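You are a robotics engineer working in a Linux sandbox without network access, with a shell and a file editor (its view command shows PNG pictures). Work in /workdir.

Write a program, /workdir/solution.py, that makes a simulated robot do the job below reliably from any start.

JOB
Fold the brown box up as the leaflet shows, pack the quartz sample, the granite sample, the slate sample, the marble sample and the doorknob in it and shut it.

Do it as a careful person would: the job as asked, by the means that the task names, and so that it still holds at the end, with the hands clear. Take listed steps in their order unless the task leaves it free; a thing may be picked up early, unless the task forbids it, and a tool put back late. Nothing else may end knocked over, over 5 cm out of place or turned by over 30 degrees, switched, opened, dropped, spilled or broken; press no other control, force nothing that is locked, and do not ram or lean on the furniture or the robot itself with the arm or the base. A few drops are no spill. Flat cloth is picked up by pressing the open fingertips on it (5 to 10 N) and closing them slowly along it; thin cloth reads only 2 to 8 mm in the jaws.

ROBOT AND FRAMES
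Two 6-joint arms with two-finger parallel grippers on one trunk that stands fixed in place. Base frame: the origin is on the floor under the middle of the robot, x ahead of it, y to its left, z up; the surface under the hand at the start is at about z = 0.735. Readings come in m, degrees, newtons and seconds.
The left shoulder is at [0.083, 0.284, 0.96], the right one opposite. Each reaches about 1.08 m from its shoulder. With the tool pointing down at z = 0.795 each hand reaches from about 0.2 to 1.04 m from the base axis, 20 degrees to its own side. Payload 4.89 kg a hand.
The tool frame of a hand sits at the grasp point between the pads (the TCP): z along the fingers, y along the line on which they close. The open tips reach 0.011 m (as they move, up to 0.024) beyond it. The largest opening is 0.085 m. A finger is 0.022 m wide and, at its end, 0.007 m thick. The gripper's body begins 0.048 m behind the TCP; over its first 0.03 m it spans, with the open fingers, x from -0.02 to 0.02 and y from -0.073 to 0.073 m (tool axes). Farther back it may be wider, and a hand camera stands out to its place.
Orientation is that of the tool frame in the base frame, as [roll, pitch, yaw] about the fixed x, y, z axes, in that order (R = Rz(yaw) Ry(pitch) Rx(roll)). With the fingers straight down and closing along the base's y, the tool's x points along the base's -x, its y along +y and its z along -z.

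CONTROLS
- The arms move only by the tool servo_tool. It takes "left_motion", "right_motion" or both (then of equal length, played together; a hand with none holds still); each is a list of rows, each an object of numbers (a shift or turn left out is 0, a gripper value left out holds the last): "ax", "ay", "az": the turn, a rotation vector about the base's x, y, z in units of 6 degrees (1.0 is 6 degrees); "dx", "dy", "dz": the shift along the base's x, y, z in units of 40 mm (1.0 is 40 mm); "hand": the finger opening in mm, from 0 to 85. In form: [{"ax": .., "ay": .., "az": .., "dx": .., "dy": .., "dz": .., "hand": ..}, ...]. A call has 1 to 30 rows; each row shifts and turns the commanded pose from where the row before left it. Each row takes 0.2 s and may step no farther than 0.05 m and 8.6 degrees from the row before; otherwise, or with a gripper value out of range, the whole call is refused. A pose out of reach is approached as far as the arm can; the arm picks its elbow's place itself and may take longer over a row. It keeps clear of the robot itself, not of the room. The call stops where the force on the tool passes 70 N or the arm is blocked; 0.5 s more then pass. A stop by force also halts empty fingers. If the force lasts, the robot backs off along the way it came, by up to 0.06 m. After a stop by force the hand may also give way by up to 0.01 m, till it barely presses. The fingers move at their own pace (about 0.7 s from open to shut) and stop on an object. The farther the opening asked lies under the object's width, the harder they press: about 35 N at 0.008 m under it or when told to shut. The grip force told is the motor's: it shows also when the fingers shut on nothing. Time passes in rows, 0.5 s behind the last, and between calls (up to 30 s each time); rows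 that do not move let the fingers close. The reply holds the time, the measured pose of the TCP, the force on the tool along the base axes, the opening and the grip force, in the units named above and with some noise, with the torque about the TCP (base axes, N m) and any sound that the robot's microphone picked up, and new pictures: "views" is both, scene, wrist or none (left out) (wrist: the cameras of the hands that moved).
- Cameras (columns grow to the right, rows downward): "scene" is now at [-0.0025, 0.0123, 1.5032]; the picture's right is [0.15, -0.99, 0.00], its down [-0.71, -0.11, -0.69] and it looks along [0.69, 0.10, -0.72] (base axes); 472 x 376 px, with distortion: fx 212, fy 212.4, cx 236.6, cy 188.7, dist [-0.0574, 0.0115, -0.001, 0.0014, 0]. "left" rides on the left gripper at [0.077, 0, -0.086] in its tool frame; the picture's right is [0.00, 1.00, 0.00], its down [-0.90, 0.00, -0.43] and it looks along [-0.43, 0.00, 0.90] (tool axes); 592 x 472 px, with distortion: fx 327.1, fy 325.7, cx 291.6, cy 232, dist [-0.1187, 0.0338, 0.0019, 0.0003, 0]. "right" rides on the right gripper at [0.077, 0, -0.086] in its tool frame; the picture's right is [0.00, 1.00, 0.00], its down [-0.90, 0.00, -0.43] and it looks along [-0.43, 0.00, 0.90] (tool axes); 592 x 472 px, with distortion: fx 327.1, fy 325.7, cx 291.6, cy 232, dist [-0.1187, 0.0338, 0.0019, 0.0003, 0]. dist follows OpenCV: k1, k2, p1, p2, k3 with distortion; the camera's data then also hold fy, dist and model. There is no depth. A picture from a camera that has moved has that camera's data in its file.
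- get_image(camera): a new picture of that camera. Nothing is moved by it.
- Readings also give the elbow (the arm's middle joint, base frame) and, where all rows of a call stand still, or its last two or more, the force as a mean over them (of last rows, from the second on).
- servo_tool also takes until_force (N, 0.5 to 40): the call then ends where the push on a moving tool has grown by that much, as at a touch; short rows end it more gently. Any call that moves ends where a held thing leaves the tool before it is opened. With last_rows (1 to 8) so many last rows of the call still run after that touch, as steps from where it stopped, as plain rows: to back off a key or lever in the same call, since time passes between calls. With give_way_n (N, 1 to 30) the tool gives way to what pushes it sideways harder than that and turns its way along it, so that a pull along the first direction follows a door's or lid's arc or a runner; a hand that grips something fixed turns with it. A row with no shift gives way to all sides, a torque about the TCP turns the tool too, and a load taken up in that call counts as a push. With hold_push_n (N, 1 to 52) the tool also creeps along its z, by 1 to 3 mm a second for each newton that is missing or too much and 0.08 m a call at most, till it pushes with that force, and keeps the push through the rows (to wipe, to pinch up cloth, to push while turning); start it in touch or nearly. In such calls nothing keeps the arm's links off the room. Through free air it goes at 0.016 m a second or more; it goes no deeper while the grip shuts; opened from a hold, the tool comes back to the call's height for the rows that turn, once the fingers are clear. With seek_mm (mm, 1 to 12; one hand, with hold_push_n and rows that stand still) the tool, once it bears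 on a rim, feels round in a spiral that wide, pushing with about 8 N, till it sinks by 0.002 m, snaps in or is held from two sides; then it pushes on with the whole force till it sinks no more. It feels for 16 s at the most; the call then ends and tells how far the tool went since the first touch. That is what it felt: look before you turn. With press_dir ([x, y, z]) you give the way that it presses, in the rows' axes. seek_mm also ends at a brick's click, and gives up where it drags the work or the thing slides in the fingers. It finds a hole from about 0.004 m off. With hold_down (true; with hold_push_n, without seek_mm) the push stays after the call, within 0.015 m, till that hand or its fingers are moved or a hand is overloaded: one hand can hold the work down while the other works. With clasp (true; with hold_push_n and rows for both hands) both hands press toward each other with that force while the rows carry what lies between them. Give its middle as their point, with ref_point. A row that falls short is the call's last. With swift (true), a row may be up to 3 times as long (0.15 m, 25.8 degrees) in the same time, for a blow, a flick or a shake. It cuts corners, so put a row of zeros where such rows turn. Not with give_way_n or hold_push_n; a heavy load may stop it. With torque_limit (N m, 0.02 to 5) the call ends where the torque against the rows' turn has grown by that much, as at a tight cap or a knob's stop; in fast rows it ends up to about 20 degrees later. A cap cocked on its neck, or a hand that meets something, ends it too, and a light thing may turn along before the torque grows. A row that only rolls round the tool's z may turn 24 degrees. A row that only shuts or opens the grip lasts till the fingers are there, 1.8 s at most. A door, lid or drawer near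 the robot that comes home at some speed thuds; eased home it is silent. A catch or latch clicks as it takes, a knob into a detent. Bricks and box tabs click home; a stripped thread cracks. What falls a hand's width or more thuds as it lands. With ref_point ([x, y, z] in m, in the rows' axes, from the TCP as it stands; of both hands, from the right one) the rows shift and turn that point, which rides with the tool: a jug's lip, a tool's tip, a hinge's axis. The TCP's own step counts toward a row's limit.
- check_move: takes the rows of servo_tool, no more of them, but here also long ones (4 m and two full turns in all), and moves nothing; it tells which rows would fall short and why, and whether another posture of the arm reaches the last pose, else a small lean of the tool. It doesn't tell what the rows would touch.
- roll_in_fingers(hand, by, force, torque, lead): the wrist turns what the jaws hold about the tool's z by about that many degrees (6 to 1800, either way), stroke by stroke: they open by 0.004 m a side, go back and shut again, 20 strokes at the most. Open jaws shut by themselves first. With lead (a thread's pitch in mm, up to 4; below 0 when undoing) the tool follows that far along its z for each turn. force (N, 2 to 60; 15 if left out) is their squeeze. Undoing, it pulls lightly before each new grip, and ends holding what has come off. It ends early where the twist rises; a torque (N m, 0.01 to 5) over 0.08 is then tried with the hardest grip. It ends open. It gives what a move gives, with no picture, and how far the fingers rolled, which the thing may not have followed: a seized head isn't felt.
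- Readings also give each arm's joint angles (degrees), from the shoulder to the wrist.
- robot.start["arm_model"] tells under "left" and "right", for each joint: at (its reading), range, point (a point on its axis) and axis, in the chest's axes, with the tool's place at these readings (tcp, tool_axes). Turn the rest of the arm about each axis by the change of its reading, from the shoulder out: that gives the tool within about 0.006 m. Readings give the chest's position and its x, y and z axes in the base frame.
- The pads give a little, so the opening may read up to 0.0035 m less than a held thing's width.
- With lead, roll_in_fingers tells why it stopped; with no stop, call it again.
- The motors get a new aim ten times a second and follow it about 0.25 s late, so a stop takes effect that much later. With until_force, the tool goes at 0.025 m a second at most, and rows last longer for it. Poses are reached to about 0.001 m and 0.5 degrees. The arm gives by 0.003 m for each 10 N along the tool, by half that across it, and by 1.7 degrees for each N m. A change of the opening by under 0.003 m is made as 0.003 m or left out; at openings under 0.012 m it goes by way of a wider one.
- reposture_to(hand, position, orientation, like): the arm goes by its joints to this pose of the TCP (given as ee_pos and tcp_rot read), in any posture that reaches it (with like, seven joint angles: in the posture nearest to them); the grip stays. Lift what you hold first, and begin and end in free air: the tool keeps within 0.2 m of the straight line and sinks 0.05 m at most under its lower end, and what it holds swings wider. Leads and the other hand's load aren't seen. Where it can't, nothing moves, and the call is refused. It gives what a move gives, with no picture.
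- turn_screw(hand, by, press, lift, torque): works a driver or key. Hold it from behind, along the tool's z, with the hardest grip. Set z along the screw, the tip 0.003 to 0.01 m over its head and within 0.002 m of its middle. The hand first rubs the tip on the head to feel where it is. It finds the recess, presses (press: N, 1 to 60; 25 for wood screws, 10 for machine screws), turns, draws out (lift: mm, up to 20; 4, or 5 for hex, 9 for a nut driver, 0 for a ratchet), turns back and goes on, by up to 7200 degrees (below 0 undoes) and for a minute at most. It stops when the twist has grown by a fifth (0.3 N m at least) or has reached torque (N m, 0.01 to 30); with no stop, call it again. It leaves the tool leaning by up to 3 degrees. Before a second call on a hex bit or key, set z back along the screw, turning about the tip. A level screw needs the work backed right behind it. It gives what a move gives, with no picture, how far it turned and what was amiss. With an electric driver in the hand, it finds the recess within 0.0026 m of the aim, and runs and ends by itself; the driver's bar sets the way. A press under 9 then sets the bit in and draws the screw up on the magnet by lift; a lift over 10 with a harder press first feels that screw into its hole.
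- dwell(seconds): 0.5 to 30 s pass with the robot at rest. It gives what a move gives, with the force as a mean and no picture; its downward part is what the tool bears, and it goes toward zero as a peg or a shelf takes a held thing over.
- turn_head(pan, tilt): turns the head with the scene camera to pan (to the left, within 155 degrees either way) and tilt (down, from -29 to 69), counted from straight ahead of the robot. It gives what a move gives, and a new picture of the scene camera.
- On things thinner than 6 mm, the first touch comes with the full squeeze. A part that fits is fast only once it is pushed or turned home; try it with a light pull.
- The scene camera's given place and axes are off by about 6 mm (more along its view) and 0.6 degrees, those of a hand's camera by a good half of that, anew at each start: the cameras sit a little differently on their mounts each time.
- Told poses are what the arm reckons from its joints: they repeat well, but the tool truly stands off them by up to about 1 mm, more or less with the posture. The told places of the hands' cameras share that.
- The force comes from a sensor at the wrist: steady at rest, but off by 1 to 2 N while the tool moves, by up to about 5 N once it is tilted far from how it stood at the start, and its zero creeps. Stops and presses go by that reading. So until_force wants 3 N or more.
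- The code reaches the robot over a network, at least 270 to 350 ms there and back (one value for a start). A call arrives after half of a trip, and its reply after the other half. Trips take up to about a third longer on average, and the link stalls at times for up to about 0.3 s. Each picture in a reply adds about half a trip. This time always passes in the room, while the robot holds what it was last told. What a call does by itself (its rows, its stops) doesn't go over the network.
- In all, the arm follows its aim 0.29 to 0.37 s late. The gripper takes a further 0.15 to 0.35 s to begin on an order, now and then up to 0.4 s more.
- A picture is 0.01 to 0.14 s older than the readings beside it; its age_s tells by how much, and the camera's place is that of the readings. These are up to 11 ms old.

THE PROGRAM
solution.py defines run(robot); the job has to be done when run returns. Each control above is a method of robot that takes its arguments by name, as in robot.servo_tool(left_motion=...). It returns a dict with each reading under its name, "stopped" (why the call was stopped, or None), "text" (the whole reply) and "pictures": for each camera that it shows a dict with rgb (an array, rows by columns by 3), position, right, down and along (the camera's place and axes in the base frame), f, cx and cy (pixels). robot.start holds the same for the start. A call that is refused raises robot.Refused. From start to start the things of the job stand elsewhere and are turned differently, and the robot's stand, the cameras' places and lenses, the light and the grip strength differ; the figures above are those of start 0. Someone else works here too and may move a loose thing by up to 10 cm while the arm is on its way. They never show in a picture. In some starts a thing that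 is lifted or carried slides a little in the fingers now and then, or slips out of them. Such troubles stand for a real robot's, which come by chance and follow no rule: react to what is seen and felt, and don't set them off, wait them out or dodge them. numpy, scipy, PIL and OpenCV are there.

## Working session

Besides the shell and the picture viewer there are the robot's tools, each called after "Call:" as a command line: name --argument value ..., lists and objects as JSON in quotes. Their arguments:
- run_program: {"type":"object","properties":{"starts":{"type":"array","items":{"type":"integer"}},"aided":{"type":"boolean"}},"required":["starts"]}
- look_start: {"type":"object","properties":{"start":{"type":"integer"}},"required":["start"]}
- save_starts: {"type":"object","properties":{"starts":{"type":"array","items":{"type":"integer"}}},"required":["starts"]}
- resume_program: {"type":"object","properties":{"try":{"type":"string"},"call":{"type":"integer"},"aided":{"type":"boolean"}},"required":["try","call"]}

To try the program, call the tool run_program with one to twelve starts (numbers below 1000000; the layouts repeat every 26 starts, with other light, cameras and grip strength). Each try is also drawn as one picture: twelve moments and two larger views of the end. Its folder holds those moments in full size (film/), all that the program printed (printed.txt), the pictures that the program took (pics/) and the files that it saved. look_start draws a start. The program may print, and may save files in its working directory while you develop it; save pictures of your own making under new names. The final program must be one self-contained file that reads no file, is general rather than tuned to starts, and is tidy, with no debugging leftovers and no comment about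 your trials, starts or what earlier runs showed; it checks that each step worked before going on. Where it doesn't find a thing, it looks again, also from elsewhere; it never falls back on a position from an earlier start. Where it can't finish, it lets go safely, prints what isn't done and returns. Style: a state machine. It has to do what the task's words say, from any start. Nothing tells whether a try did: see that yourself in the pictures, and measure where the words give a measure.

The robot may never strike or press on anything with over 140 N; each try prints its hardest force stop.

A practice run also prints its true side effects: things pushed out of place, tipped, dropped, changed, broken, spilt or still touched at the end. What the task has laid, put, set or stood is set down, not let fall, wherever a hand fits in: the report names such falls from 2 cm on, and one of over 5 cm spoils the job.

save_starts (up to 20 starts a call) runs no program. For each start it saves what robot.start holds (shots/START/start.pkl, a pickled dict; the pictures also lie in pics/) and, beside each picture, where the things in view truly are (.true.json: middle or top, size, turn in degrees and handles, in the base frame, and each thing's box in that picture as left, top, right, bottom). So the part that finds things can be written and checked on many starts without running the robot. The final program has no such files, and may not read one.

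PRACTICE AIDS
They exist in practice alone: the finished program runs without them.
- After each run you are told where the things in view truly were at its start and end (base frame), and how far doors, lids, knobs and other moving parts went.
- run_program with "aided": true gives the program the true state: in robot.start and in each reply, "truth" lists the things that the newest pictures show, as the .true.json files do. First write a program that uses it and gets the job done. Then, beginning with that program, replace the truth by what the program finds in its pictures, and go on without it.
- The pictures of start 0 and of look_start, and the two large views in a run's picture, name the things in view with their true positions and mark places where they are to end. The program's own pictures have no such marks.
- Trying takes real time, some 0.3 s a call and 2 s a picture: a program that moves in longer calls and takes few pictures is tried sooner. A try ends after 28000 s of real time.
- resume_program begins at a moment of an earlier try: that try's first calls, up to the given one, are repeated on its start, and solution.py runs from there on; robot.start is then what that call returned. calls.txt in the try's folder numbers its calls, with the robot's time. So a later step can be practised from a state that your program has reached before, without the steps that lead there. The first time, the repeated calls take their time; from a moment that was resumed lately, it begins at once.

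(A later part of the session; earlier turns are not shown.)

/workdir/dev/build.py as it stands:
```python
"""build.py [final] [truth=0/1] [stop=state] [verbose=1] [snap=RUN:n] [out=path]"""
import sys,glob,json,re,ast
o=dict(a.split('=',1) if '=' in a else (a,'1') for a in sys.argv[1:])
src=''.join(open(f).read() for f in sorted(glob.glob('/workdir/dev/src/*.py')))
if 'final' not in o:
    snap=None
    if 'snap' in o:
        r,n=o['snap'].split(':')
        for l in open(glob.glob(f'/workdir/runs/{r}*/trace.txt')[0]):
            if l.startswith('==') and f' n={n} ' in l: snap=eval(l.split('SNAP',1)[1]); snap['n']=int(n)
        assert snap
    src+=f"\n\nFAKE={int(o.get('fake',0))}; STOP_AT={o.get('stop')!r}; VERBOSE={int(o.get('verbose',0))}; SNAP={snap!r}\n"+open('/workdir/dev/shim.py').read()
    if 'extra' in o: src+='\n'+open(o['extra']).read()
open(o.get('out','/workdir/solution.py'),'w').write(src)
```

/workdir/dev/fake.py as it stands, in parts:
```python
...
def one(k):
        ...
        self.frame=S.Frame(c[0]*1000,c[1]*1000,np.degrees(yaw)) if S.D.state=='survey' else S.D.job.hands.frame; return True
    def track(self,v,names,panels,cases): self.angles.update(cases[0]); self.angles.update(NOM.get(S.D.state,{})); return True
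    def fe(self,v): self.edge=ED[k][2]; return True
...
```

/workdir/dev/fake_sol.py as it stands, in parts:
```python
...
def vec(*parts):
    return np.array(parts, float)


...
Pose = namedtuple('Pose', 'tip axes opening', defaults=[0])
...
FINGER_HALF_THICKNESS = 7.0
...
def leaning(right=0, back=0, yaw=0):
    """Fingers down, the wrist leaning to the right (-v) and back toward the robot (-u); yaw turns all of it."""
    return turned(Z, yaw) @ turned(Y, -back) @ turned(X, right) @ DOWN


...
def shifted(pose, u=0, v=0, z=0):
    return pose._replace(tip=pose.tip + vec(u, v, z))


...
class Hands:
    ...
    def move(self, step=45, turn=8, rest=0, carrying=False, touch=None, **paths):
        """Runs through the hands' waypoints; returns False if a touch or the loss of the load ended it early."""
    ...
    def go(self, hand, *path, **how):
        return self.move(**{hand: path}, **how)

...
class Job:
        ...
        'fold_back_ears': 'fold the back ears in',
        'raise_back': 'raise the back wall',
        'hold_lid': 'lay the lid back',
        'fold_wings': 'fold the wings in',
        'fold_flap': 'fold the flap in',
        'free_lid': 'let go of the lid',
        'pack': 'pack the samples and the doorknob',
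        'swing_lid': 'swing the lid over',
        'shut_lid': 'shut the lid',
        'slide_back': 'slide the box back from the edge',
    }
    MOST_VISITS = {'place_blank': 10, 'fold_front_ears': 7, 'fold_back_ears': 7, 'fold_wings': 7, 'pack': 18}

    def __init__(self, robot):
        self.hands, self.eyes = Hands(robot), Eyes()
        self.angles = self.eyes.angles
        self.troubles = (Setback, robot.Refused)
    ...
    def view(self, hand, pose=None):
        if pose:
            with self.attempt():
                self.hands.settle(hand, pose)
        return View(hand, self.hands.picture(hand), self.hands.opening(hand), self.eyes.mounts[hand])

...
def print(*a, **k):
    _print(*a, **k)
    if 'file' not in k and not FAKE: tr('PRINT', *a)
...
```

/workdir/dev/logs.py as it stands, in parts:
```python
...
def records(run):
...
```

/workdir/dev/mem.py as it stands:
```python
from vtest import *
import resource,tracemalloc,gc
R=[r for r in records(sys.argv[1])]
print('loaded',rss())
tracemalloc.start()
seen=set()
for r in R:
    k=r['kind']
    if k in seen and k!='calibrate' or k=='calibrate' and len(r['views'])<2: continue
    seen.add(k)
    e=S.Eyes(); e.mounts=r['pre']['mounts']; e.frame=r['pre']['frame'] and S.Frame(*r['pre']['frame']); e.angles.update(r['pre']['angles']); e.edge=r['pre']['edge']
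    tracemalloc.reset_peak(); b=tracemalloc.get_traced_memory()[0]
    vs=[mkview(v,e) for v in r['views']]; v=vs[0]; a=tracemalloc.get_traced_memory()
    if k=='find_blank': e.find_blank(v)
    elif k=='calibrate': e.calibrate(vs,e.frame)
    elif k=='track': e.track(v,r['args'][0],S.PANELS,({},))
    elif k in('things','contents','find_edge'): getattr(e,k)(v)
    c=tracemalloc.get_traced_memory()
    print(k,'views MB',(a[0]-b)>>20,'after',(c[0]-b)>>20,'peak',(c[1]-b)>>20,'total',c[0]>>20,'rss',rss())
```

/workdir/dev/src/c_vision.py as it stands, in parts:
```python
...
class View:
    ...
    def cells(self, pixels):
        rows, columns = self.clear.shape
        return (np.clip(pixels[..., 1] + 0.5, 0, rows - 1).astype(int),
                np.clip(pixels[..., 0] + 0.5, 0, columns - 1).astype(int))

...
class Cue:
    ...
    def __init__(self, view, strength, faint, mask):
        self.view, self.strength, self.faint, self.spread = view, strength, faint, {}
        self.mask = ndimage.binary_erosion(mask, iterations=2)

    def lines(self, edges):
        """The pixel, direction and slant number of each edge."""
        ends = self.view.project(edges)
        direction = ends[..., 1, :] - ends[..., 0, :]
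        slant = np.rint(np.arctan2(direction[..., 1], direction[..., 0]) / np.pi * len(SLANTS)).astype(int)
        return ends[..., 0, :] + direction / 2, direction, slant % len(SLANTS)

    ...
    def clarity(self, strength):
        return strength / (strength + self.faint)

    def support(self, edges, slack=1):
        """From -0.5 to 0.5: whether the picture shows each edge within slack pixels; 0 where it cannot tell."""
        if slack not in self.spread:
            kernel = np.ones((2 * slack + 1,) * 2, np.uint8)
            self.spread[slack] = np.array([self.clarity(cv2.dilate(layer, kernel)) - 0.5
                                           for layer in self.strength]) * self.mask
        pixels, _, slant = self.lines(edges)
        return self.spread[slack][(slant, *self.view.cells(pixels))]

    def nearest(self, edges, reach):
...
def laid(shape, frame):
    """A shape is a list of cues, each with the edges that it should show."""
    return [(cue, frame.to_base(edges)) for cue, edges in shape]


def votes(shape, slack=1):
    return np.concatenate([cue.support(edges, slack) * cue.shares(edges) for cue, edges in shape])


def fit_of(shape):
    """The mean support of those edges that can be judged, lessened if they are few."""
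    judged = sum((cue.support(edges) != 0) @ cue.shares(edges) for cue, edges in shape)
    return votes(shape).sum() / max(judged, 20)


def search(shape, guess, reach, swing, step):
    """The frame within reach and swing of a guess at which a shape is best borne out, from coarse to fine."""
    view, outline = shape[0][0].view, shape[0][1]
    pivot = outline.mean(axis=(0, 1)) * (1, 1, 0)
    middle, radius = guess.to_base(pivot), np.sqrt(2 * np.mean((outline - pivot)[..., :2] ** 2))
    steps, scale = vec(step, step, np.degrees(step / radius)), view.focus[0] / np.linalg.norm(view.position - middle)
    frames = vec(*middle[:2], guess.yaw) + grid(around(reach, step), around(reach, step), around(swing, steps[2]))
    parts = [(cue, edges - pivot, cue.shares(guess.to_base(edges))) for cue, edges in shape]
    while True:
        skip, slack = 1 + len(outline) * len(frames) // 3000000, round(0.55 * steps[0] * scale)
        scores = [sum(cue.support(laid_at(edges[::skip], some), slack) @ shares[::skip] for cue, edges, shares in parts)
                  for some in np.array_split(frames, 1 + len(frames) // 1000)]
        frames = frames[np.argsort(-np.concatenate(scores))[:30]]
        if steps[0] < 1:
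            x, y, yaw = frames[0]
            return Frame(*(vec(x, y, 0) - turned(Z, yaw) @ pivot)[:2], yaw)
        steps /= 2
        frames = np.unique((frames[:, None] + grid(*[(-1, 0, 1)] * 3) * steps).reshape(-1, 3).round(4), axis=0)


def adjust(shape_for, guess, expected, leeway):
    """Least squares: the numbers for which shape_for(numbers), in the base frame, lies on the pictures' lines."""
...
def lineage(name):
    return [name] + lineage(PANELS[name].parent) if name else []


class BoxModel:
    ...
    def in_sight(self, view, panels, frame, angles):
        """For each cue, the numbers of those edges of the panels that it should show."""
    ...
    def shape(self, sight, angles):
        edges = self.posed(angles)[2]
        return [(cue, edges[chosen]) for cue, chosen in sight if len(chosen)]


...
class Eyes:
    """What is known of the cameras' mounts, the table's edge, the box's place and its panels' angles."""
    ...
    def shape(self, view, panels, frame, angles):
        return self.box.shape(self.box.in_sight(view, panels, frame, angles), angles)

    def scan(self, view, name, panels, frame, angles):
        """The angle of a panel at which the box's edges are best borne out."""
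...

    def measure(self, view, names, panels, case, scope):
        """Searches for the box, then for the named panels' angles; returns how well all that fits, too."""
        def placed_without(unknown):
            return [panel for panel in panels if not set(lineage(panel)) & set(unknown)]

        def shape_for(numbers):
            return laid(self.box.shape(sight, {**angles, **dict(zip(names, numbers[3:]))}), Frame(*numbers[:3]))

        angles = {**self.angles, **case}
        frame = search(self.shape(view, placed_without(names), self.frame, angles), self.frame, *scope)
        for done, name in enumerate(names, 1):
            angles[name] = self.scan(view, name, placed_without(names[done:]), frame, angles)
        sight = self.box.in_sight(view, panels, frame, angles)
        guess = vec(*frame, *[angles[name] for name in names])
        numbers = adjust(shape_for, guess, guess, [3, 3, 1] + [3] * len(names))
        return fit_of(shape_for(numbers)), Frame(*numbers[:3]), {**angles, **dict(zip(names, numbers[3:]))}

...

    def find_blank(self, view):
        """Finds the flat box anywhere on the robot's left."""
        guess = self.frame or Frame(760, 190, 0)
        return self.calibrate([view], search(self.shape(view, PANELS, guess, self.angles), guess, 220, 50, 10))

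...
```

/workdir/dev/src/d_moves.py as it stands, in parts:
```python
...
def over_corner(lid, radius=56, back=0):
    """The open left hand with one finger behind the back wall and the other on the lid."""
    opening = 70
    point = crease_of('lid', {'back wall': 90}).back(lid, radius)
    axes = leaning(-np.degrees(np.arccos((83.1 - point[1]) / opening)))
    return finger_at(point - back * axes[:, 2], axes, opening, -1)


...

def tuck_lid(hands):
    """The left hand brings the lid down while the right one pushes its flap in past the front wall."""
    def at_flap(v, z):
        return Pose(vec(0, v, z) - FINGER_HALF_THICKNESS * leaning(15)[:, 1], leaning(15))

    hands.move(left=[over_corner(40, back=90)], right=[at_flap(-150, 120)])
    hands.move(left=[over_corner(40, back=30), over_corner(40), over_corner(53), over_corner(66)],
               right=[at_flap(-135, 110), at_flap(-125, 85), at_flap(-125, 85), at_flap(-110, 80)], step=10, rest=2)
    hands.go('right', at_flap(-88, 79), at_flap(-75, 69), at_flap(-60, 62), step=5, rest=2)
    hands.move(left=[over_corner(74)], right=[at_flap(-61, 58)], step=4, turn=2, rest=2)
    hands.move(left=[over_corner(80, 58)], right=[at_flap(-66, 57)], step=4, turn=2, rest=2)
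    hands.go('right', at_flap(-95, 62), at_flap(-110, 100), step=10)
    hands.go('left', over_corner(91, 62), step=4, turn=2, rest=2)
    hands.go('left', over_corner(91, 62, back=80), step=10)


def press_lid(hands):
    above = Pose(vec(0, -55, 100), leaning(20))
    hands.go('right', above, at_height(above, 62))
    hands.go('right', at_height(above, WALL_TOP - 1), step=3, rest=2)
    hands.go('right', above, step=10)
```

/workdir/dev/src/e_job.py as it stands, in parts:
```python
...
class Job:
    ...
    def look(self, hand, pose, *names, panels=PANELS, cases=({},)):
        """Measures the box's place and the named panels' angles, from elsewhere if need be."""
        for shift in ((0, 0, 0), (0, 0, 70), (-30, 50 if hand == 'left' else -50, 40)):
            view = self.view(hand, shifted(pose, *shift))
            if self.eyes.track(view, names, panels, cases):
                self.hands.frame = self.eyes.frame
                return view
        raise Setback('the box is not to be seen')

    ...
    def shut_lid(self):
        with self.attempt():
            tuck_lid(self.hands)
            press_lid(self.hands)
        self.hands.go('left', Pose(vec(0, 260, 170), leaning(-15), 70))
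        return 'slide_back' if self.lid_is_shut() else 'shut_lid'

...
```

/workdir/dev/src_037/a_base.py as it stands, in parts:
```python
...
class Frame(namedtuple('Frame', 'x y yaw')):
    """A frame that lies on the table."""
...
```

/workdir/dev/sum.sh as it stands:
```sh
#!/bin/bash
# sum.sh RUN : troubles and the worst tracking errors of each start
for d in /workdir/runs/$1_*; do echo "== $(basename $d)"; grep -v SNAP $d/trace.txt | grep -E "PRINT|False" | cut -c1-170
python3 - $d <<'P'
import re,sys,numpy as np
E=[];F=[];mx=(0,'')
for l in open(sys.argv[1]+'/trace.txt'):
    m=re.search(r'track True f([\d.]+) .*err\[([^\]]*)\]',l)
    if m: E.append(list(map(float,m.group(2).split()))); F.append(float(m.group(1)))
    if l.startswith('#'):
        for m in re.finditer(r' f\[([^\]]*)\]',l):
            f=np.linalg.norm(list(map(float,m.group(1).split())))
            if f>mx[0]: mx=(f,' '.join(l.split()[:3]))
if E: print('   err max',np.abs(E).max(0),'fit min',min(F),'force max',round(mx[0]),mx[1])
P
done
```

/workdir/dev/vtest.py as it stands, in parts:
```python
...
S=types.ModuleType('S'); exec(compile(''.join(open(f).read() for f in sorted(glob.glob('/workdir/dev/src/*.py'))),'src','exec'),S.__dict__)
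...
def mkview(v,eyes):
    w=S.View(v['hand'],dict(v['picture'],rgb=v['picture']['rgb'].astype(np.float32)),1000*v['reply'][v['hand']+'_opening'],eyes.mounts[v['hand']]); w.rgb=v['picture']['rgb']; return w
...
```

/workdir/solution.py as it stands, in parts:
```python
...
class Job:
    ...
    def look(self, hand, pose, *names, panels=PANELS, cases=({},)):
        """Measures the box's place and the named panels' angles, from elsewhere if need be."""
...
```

```bash
cd /workdir
for r in 040_start4 037_start14 037_start19 037_start21 032_start12; do echo $r; grep -v SNAP runs/$r/trace.txt | grep -E "shut_lid servo" | sed 's/ servo / /; s/array//g; s/  */ /g; s/\[ /[/g; s/n[fb]e=[-0-9]* //g; s/f[fb]e=[-0-9]* //g; s/[nf]s=[0-9]* //g; s/ shut_lid//; s/F=.*I=[0-9]* //; s/[nf]w=[0-9]* //g' | cut -c1-170 | sed -n 2,9p; done
```

```text
040_start4
#262 t706 L[-0.2 57.9 51.2] f[-1.1 0.9 1.4] w70.8 R[-0.8 -117. 78.4] f[-0.5 0.3 0.9] w0.0 | fl=63 B=90 lid=63 b[-0. -0.9] 1.0
#263 t710 R[-0.5 -69.5 61. ] f[-1.5 -6.8 2. ] w0.0 | fl=102 B=84 lid=69 b[-0.1 0.1] 1.0
#264 t713 L[0.2 58.8 52.8] f[-6.6 7.3 18.5] w72.7 R[-0.3 -71.4 55.2] f[-0.3 -9.6 -1.4] w0.0 | fl=99 B=84 lid=71 b[0.2 0.8] 0.6
#265 t715 L[0.5 56. 45.3] f[-0.9 3.4 2.7] w70.8 R[-1.1 -74. 54.1] f[-1.3 -1.5 0.4] w0.0 | fl=107 B=89 lid=77 b[0.6 1.1] 0.6 stopped in row 4 (left hand): LEFT
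#266 t716 L[0.5 55.1 45.3] f[-0.8 4.6 8.1] w72.5 R[-0.1 -73.5 54.6] f[-1.9 -2.1 -0.5] w0.0 | fl=107 B=88 lid=78 b[0.6 1.1] 0.6
#267 t719 R[0. -100.9 61. ] f[-0.6 1.5 0.6] w0.0 | fl=96 B=90 lid=78 b[0.6 1.1] 0.6 stopped in row 4 (left hand): LEFT
#268 t721 R[0.5 -117.1 97.9] f[-0.4 1.5 0.3] w0.0 | fl=96 T=78 B=90 lid=79 b[0.6 1.1] 0.6
#269 t723 L[0.3 52.2 35.8] f[-0.4 1.5 1.2] w70.8 | T=78 B=90 lid=89 b[0.5 1.1] 0.6
037_start14
#311 t671 L[1.5 58.3 50.6] f[0.6 5.1 -0.8] w70.5 R[-1.7 -116.9 77.5] f[-0.6 0.3 0.5] w0.0 | fl=62 B=90 lid=64 b[-1.4 0.4] 0.1
#312 t675 R[-1. -69.3 60.9] f[-1.4 -6.8 3.6] w0.0 | fl=103 B=84 lid=70 b[-1.1 0.8] 0.4
#313 t678 L[2.2 58.6 51.8] f[-1.5 8.5 11.4] w72.8 R[-0.8 -71.3 56.2] f[-0.7 -8.3 1.3] w0.0 | fl=101 B=84 lid=71 b[-1.1 1.1] 0.4
#314 t680 L[2. 56.4 45.5] f[0.4 6.1 0.6] w70.5 R[-1.1 -74.1 53.9] f[0.8 -1.7 1.6] w0.0 | fl=104 B=87 lid=78 b[-1.1 1.1] 0.4 stopped in row 5 (left hand): LEFT
#315 t682 L[2.1 55.8 45.3] f[2.8 7.9 5.5] w71.6 R[-0.2 -73.1 54.3] f[-1.6 -3.2 0. ] w0.0 | fl=108 B=87 lid=78 b[-1.1 1.1] 0.4
#316 t683 R[-0.2 -104.7 69.2] f[0.1 1.5 0.9] w0.0 | fl=96 B=90 lid=82 b[-2. -3.6] 0.4 stopped in row 5 (left hand): LEFT
#317 t685 R[-0.1 -117. 97.8] f[-0.3 1.3 0.3] w0.0 | fl=96 F=90 T=78 B=90 lid=82 b[-2. -3.6] 0.4
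#318 t688 L[1.1 52.6 36.9] f[0.2 4.8 1.5] w70.8 | fl=92 T=78 B=90 lid=88 b[-1.8 -3.5] 0.4
037_start19
#366 t756 L[0.2 58.4 50.8] f[1.1 -0.3 3. ] w70.5 R[-1.2 -116.3 77.5] f[0.7 -0.7 0.4] w0.0 | fl=64 B=90 lid=62 b[1.6 -2.6] 0.0
#367 t760 R[-0.2 -68.7 60.5] f[0.3 -8.7 3. ] w0.0 | fl=101 B=84 lid=69 b[1.9 0.4] 0.4
#368 t763 L[0.2 59. 51.8] f[-3.6 3.9 15.8] w73.6 R[-0.3 -70.8 55.6] f[-0.7 -11.7 0.5] w0.0 | fl=99 B=84 lid=70 b[2.2 0.7] 0.4
#369 t765 L[0. 55.9 45.3] f[0.4 0.1 3.1] w72.0 R[-0.7 -73.4 54.3] f[0.2 -2.7 0.4] w0.0 | fl=107 B=88 lid=77 b[2.2 1.1] 0.4 stopped in row 5 (left hand): LEFT
#370 t767 L[0.3 55.9 44.8] f[-1.4 2.9 8. ] w72.3 R[-0.6 -73.2 54.5] f[0.7 -2.9 -1.2] w0.0 | fl=106 B=87 lid=78 b[2.2 1.1] 0.4
#371 t769 R[-0.2 -102.3 63.6] f[0.3 -0.5 -0.2] w0.0 | fl=97 B=90 lid=78 b[2.2 0.7] 0.4 stopped in row 4 (left hand): LEFT
#372 t771 R[0.4 -116.9 97.3] f[0.6 -0.6 -0.2] w0.0 | fl=97 T=82 B=90 lid=78 b[2.1 1. ] 0.2
#373 t773 L[0.6 52.4 36.1] f[0.2 -0.4 2.8] w70.5 | T=82 B=90 lid=89 b[2.1 0.9] 0.1
037_start21
#249 t634 L[-0.5 57.5 50.5] f[0.8 1.3 1.8] w70.3 R[-0.4 -117. 77.5] f[0.4 -0.8 0.7] w0.0 | fl=65 B=90 lid=64 b[0.9 -0.7] 0.3
#250 t639 R[0.3 -69.8 60.7] f[-0.7 -8.8 3.7] w0.0 | fl=105 B=84 lid=70 b[0.9 -0. ] 0.3
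#251 t641 L[0.2 58.2 50.9] f[-1.5 6.3 13.3] w71.6 R[0.4 -71.8 55.4] f[-0.3 -10.4 -0.1] w0.0 | fl=103 B=85 lid=72 b[1.5 0.6] 0.7
#252 t643 L[0.4 56.4 45.2] f[-0.7 3.4 2.1] w69.3 R[0.3 -74.1 54.1] f[0.1 -2.1 1.2] w0.0 | fl=108 B=89 lid=77 b[1.5 1. ] 0.7 stopped in row 4 (left hand): LEFT
#253 t645 L[0.5 54.6 45.1] f[1.4 6.1 5.5] w70.3 R[0.2 -73.3 53.8] f[1. -3.1 -0.9] w0.0 | fl=110 B=88 lid=77 b[1.5 0.6] 0.7
#254 t648 R[-0.9 -116.1 97.4] f[-0.1 -0.2 0.6] w0.0 | fl=97 T=81 B=90 lid=78 b[1.5 0.9] 0.7
#255 t650 L[0.1 51.3 35.4] f[0.3 2.9 2.2] w69.3 | T=81 B=90 lid=90 b[1.7 0.2] 0.5
#256 t653 L[0. 84.1 107.5] f[0.4 0.3 -0.8] w68.9 | fl=90 B=90 lid=90 b[1.9 0.3] 0.3
032_start12
#274 t693 L[-0.9 57.5 50.8] f[-3.8 -1.2 -1. ] w70.7 R[-0.2 -117.6 78. ] f[0.9 -1.2 -0.2] w0.0 | fl=63 B=90 lid=63 b[-0.8 -0.5] 0.1
#275 t698 R[0.1 -69.9 59.9] f[0.9 -7.8 1.3] w0.0 | fl=102 B=84 lid=70 b[-0.5 0.2] 0.1
#276 t700 L[-0.5 57.5 51.5] f[-5.7 4.6 11.6] w73.0 R[0. -72.4 55.3] f[2.1 -10.2 -0.9] w0.0 | fl=100 B=84 lid=72 b[-0.2 0.5] -0.2
#277 t702 L[-0.9 55. 45.2] f[-3. 1.5 -0.6] w70.7 R[-1.2 -75.1 53.8] f[0.9 -2.7 -0.5] w0.0 | fl=105 B=88 lid=78 b[-0.2 0.5] -0.2 stopped in row 4 (left hand): LEFT
#278 t704 L[0. 53.7 44.3] f[-4.2 1.8 3.6] w71.7 R[-0.4 -72.9 54.7] f[0.7 -3.3 -2.1] w0.0 | fl=117 B=86 lid=80 b[0.5 -2.5] 0.1
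#279 t707 R[0.5 -116.4 98.3] f[0.8 0. -0.4] w0.0 | fl=95 F=89 T=82 B=89 lid=80 b[0.5 -2.5] 0.1
#280 t709 L[0.2 51.6 35.2] f[-1.4 -0.5 -0.7] w70.4 | T=82 B=90 lid=90 b[0.5 -2.5] 0.2
#281 t712 L[-0.6 84.9 107. ] f[-2.3 -0.9 -2.4] w70.1 | fl=89 B=87 lid=90 b[0.5 -2.5] 0.1
```

```bash
cd /workdir; python3 - <<'EOF'
p='/workdir/dev/src/c_vision.py'; s=open(p).read()
s=s.replace('''        self.view, self.strength, self.faint, self.spread = view, strength, faint, {}
        self.mask = ndimage.binary_erosion(mask, iterations=2)
''','''        self.view, self.strength, self.faint = weakref.proxy(view), strength, faint
        self.mask = ndimage.binary_erosion(mask, iterations=2)
        self.spread = {0: np.rint(255 * self.clarity(strength)).astype(np.uint8)}
''')
s=s.replace('''            self.spread[slack] = np.array([self.clarity(cv2.dilate(layer, kernel)) - 0.5
                                           for layer in self.strength]) * self.mask
        pixels, _, slant = self.lines(edges)
        return self.spread[slack][(slant, *self.view.cells(pixels))]
''','''            self.spread[slack] = np.array([cv2.dilate(layer, kernel) for layer in self.spread[0]])
        pixels, _, slant = self.lines(edges)
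        rows, columns = self.view.cells(pixels)
        return (self.spread[slack][slant, rows, columns] / 255 - 0.5) * self.mask[rows, columns]
''')
s=s.replace("np.array_split(frames, 1 + len(frames) // 1000)","np.array_split(frames, 1 + len(frames) // 300)")
open(p,'w').write(s)
p='/workdir/dev/src/a_base.py'; s=open(p).read()
s=s.replace("import re\n","import re\nimport weakref\n")
open(p,'w').write(s)
EOF
cd dev; python3 mem.py 040_start4
cat > c2.py <<'EOF'
"""how the local and the wide search fare when the box has been moved"""
from vtest import *
rng=np.random.default_rng(0)
for run in sys.argv[1:]:
  seen=set()
  for r in records(run):
    if r['kind']!='track' or r['state'] in seen or r['true_frame'] is None: continue
    seen.add(r['state'])
    e=S.Eyes(); e.mounts=r['pre']['mounts']; f0=np.array(r['pre']['frame']); e.angles.update(r['pre']['angles'])
    names,panels=r['args'][:2]; cases=r['args'][2] if len(r['args'])>2 else ({},)
    cases=[c for c in cases if isinstance(c,dict)] or [{}]
    case=max(cases,key=lambda c:-sum(abs(v-r['ang'].get(k,v)) for k,v in c.items()))
    v=mkview(r['views'][0],e); tf=np.array(r['true_frame']); txt=''
    for d in ((0,0,0),(0,25,0),(0,-60,0),(40,0,0),(-50,50,10)):
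        e.frame=S.Frame(*(f0+d)); t=time.process_time()
        a=e.measure(v,names,panels,case,(9,3,3)); b=e.measure(v,names,panels,case,(120,45,8))
        txt+=f" | {a[0]:.2f} {b[0]:.2f} e{np.hypot(*(np.array(b[1])-tf)[:2]):3.0f}"
    print(f"{run[-7:]} {r['state']:16s}",txt,f'{time.process_time()-t:.1f}s',flush=True)
EOF
(python3 c2.py 040_start4 > /tmp/a.txt &  python3 c2.py 040_start7 > /tmp/b.txt; wait); cat /tmp/a.txt /tmp/b.txt
```

```text
loaded 143
find_blank views MB 41 after 60 peak 93 total 62 rss 220
find_edge views MB -20 after -20 peak 70 total 42 rss 257
things views MB 0 after 6 peak 70 total 49 rss 257
cloth_on_blank views MB -7 after -7 peak 70 total 43 rss 258
calibrate views MB 124 after 169 peak 197 total 212 rss 397
track views MB -170 after -157 peak 70 total 55 rss 450
contents views MB -13 after -13 peak 70 total 43 rss 410
closer views MB 0 after 0 peak 70 total 43 rss 305
_start4 fold_far_side     | 0.31 0.31 e  3 | 0.08 0.31 e  3 | -0.04 0.31 e  3 | -0.18 0.31 e  3 | -0.23 0.31 e  3 1.4s
_start4 fold_near_side    | 0.26 0.26 e  1 | 0.10 0.26 e  1 | -0.04 0.26 e  1 | 0.04 0.26 e  1 | -0.07 0.26 e  1 3.8s
_start4 fold_front_ears   | 0.26 0.26 e  1 | 0.05 0.26 e  1 | -0.04 0.26 e  1 | -0.07 0.26 e  1 | -0.06 0.26 e  1 4.5s
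_start4 square_sides      | 0.26 0.26 e  1 | 0.08 0.26 e  1 | -0.05 0.26 e  1 | -0.07 0.26 e  1 | -0.06 0.26 e  1 3.8s
_start4 raise_front       | 0.26 0.26 e  1 | -0.03 0.26 e  1 | -0.09 0.26 e  1 | 0.09 0.26 e  1 | -0.11 0.26 e  1 4.8s
_start4 roll_front        | 0.24 0.24 e  1 | 0.07 0.24 e  1 | -0.09 0.24 e  1 | -0.07 0.24 e  1 | -0.31 0.24 e  1 0.9s
_start4 shift_box         | 0.26 0.26 e  1 | 0.02 0.26 e  1 | 0.01 0.26 e  1 | -0.18 0.26 e  1 | -0.26 0.26 e  1 3.3s
_start4 fold_back_ears    | 0.26 0.26 e  1 | 0.07 0.26 e  1 | 0.04 0.26 e  1 | -0.19 0.26 e  1 | -0.26 0.26 e  1 3.2s
_start4 raise_back        | 0.19 0.19 e  3 | 0.00 0.19 e  3 | -0.14 0.19 e  3 | -0.10 0.19 e  3 | -0.19 0.19 e  3 1.7s
_start4 hold_lid          | 0.33 0.33 e  3 | -0.06 0.33 e  3 | -0.17 0.33 e  3 | -0.12 0.33 e  3 | -0.19 0.33 e  3 0.5s
_start4 fold_wings        | 0.30 0.30 e  2 | -0.08 0.30 e  2 | -0.14 0.30 e  2 | -0.03 0.30 e  2 | -0.19 0.30 e  2 0.7s
_start4 fold_flap         | 0.28 0.23 e  4 | 0.23 0.23 e  4 | 0.04 0.28 e  2 | -0.24 0.28 e  1 | -0.35 0.24 e  5 1.1s
_start4 pack              | 0.25 0.25 e  1 | 0.08 0.25 e  1 | -0.04 0.25 e  1 | -0.09 0.25 e  1 | -0.27 0.25 e  1 1.6s
_start4 swing_lid         | 0.27 0.27 e  1 | 0.19 0.27 e  1 | -0.03 0.28 e  1 | -0.00 0.27 e  1 | -0.14 0.28 e  1 3.5s
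_start4 shut_lid          | 0.30 0.30 e  1 | 0.14 0.30 e  1 | 0.10 0.30 e  1 | -0.10 0.30 e  1 | -0.14 0.30 e  1 2.8s
_start4 slide_back        | 0.31 0.31 e  1 | 0.14 0.31 e  1 | 0.13 0.31 e  1 | -0.07 0.31 e  1 | -0.14 0.31 e  1 2.8s
_start7 fold_far_side     | 0.25 0.24 e  2 | 0.04 0.24 e  2 | -0.04 0.25 e  2 | -0.15 0.24 e  2 | -0.22 0.25 e  2 1.3s
_start7 fold_near_side    | 0.29 0.29 e  1 | 0.11 0.29 e  1 | -0.04 0.29 e  1 | 0.05 0.29 e  1 | -0.12 0.30 e  1 3.6s
_start7 fold_front_ears   | 0.31 0.31 e  1 | 0.10 0.31 e  1 | -0.02 0.31 e  1 | 0.05 0.31 e  1 | -0.07 0.31 e  1 3.9s
_start7 square_sides      | 0.30 0.30 e  1 | 0.10 0.30 e  1 | -0.06 0.30 e  1 | 0.05 0.31 e  1 | -0.07 0.30 e  1 4.1s
_start7 raise_front       | 0.30 0.30 e  2 | 0.08 0.30 e  2 | -0.01 0.30 e  2 | -0.11 0.30 e  2 | -0.13 0.30 e  2 4.6s
_start7 roll_front        | 0.30 0.30 e  2 | 0.11 0.30 e  2 | -0.06 0.30 e  2 | -0.08 0.30 e  2 | -0.29 0.30 e  2 1.0s
_start7 shift_box         | 0.23 0.23 e  1 | -0.00 0.23 e  1 | 0.00 0.23 e  1 | -0.20 0.23 e  1 | -0.29 0.23 e  1 3.2s
_start7 fold_back_ears    | 0.24 0.24 e  1 | 0.04 0.24 e  1 | 0.03 0.24 e  1 | -0.19 0.24 e  1 | -0.29 0.24 e  1 3.2s
_start7 raise_back        | 0.17 0.17 e  1 | -0.00 0.17 e  1 | -0.14 0.17 e  1 | -0.12 0.17 e  1 | -0.18 0.17 e  1 1.7s
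_start7 hold_lid          | 0.34 0.33 e  2 | -0.10 0.33 e  2 | -0.20 0.33 e  2 | -0.12 0.33 e  2 | -0.20 0.33 e  2 0.5s
_start7 fold_wings        | 0.31 0.31 e  2 | 0.05 0.31 e  2 | -0.10 0.31 e  2 | -0.03 0.31 e  2 | -0.20 0.31 e  1 0.7s
_start7 fold_flap         | 0.24 0.27 e  1 | 0.23 0.27 e  1 | 0.06 0.26 e 13 | -0.22 0.27 e  1 | -0.36 0.23 e  3 1.1s
_start7 pack              | 0.29 0.29 e  2 | 0.08 0.29 e  1 | -0.01 0.29 e  1 | -0.08 0.29 e  2 | -0.26 0.29 e  1 1.8s
_start7 swing_lid         | 0.29 0.29 e  2 | 0.17 0.29 e  2 | -0.02 0.29 e  2 | 0.01 0.29 e  2 | -0.08 0.29 e  2 3.5s
_start7 shut_lid          | 0.20 0.20 e  2 | 0.11 0.20 e  2 | 0.03 0.20 e  2 | 0.00 0.20 e  2 | -0.15 0.20 e  2 3.1s
```

```bash
cd /workdir; python3 - <<'EOF'
p='/workdir/dev/src/c_vision.py'; s=open(p).read()
a=s.index('    def measure(self'); b=s.index('    def find_blank')
s=s[:a]+'''    def locate(self, shape):
        """Where a shape lies: near where it was, unless it fits clearly better farther off."""
        near, far = search(shape, self.frame, 9, 3, 3), search(shape, self.frame, 120, 45, 8)
        return far if votes(laid(shape, far)).sum() > votes(laid(shape, near)).sum() + 3 else near

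    def measure(self, view, names, panels, case):
        """Searches for the box, then for the named panels' angles; returns how well all that fits, too."""
        def placed_without(unknown):
            return [panel for panel in panels if not set(lineage(panel)) & set(unknown)]

        def shape_for(numbers):
            return laid(self.box.shape(sight, {**angles, **dict(zip(names, numbers[3:]))}), Frame(*numbers[:3]))

        angles = {**self.angles, **case}
        frame = self.locate(self.shape(view, placed_without(names), self.frame, angles))
        for done, name in enumerate(names, 1):
            angles[name] = self.scan(view, name, placed_without(names[done:]), frame, angles)
        sight = self.box.in_sight(view, panels, frame, angles)
        guess = vec(*frame, *[angles[name] for name in names])
        numbers = adjust(shape_for, guess, guess, [3, 3, 1] + [3] * len(names))
        return fit_of(shape_for(numbers)), Frame(*numbers[:3]), {**angles, **dict(zip(names, numbers[3:]))}

    def track(self, view, names, panels, cases, least_fit):
        """Measures the box's place and the named panels' angles. Each case is a guess at how other panels stand."""
        self.fit, frame, angles = max((self.measure(view, names, panels, case) for case in cases),
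                                      key=lambda result: result[0])
        if self.fit > least_fit:
            self.frame = frame
            self.angles.update(angles)
        return self.fit > least_fit

'''+s[b:]
open(p,'w').write(s)
p='/workdir/dev/src/e_job.py'; s=open(p).read()
s=s.replace('''        for shift in ((0, 0, 0), (0, 0, 70), (-30, 50 if hand == 'left' else -50, 40)):
            view = self.view(hand, shifted(pose, *shift))
            if self.eyes.track(view, names, panels, cases):''','''        aside = 50 if hand == 'left' else -50
        for shift, least_fit in (((0, 0, 0), 0.15), ((0, 0, 70), 0.13), ((-30, aside, 40), 0.11), ((0, 0, 20), 0.08)):
            view = self.view(hand, shifted(pose, *shift))
            if self.eyes.track(view, names, panels, cases, least_fit):''')
s=s.replace("            tuck_lid(self.hands)\n","            tuck_lid(self.hands, self.angles['lid'])\n")
open(p,'w').write(s)
p='/workdir/dev/src/d_moves.py'; s=open(p).read()
a=s.index('def tuck_lid'); b=s.index('def press_lid')
s=s[:a]+'''def tuck_lid(hands, lid):
    """The left hand brings the lid down while the right one pushes its flap in past the front wall.

    The finger on the lid leads: the one behind the back wall would push the box along if it came first.
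    """
    def at_flap(v, z):
        return Pose(vec(0, v, z) - FINGER_HALF_THICKNESS * leaning(15)[:, 1], leaning(15))

    lead = np.clip(lid + 20, 50, 66)
    hands.move(left=[over_corner(40, back=90)], right=[at_flap(-150, 120)])
    hands.move(left=[over_corner(lead - 12, back=55), over_corner(lead, back=25), over_corner(66, back=8),
                     over_corner(66)],
               right=[at_flap(-135, 110), at_flap(-125, 85), at_flap(-125, 85), at_flap(-110, 80)], step=10, rest=2)
    hands.go('right', at_flap(-88, 79), at_flap(-75, 69), at_flap(-60, 62), step=5, rest=2)
    for angle, radius, v, z in ((74, 56, -61, 58), (80, 58, -66, 57), (85, 60, -69, 57)):
        hands.move(left=[over_corner(angle, radius)], right=[at_flap(v, z)], step=4, turn=2, rest=2)
    hands.go('right', at_flap(-95, 58), at_flap(-110, 100), step=10)
    hands.go('left', over_corner(91, 62), step=4, turn=2, rest=2)
    hands.go('left', over_corner(91, 62, back=80), step=10)


'''+s[b:]
open(p,'w').write(s)
p='/workdir/dev/fake.py'; s=open(p).read()
s=s.replace("def track(self,v,names,panels,cases):","def track(self,v,names,panels,cases,least):")
open(p,'w').write(s)
EOF
cat > dev/c3.py <<'EOF'
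"""replay all track records with the present code; optional shifted prior"""
from vtest import *
for run in sys.argv[1:]:
  E=[];T=[]
  for r in records(run):
    if r['kind']!='track' or r['true_frame'] is None: continue
    e=S.Eyes(); e.mounts=r['pre']['mounts']; f0=np.array(r['pre']['frame']); e.angles.update(r['pre']['angles'])
    names,panels=r['args'][:2]; cases=r['args'][2] if len(r['args'])>2 else ({},)
    if r['state'] in ('shut_lid','slide_back'): cases=(S.LID_SHUT,S.LID_SPRUNG)
    cases=[c for c in cases if isinstance(c,dict)] or [{}]
    v=mkview(r['views'][0],e); tf=np.array(r['true_frame']); errs=[]
    for d in ((0,0,0),(0,22,0)):
        e.frame=S.Frame(*(f0+d)); e.angles.update(r['pre']['angles']); t=time.process_time(); e.track(v,names,panels,cases,0.08); T.append(time.process_time()-t)
        errs.append(np.hypot(*(np.array(e.frame)-tf)[:2]))
    if max(errs)>3.5: print(run,r['n'],r['state'],np.array(errs),f'{e.fit:.2f}',{k:(round(e.angles[k]),round(r['ang'][k])) for k in names},flush=True)
    E.append(errs)
  print(run,len(E),np.median(E,axis=0),'cpu',round(max(T),1))
EOF
cd dev; (python3 c3.py 040_start7 > /tmp/a.txt &  python3 c3.py 037_start14 > /tmp/b.txt; wait); cat /tmp/a.txt /tmp/b.txt
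```

```text
040_start7 194 fold_flap [4.9 1.3] 0.27 {'flap': (63, 64)}
040_start7 28 [1.5 1.4] cpu 3.7
037_start14 179 fold_wings [3.9 4. ] 0.29 {'near wing': (99, 99)}
037_start14 197 fold_wings [3.8 3.8] 0.26 {'far wing': (98, 96)}
037_start14 25 [1.6 1.6] cpu 3.4
```

```bash
cd /workdir
python3 dev/fake.py 3 7 12 14 19 21 2>&1 | grep -v "^END\|^The box"; python3 dev/build.py; grep -c "" solution.py
```

```text
3 edge 600.0 y -27 calls 228 pics 38 BAD {} tight {}
7 edge 600.0 y -18 calls 228 pics 38 BAD {} tight {}
12 edge 550.0 y 28 calls 228 pics 38 BAD {} tight {}
14 edge 700.0 y 73 calls 228 pics 38 BAD {} tight {}
19 edge 650.0 y 174 calls 228 pics 38 BAD {} tight {}
21 edge 700.0 y 69 calls 228 pics 38 BAD {} tight {}
1775
```

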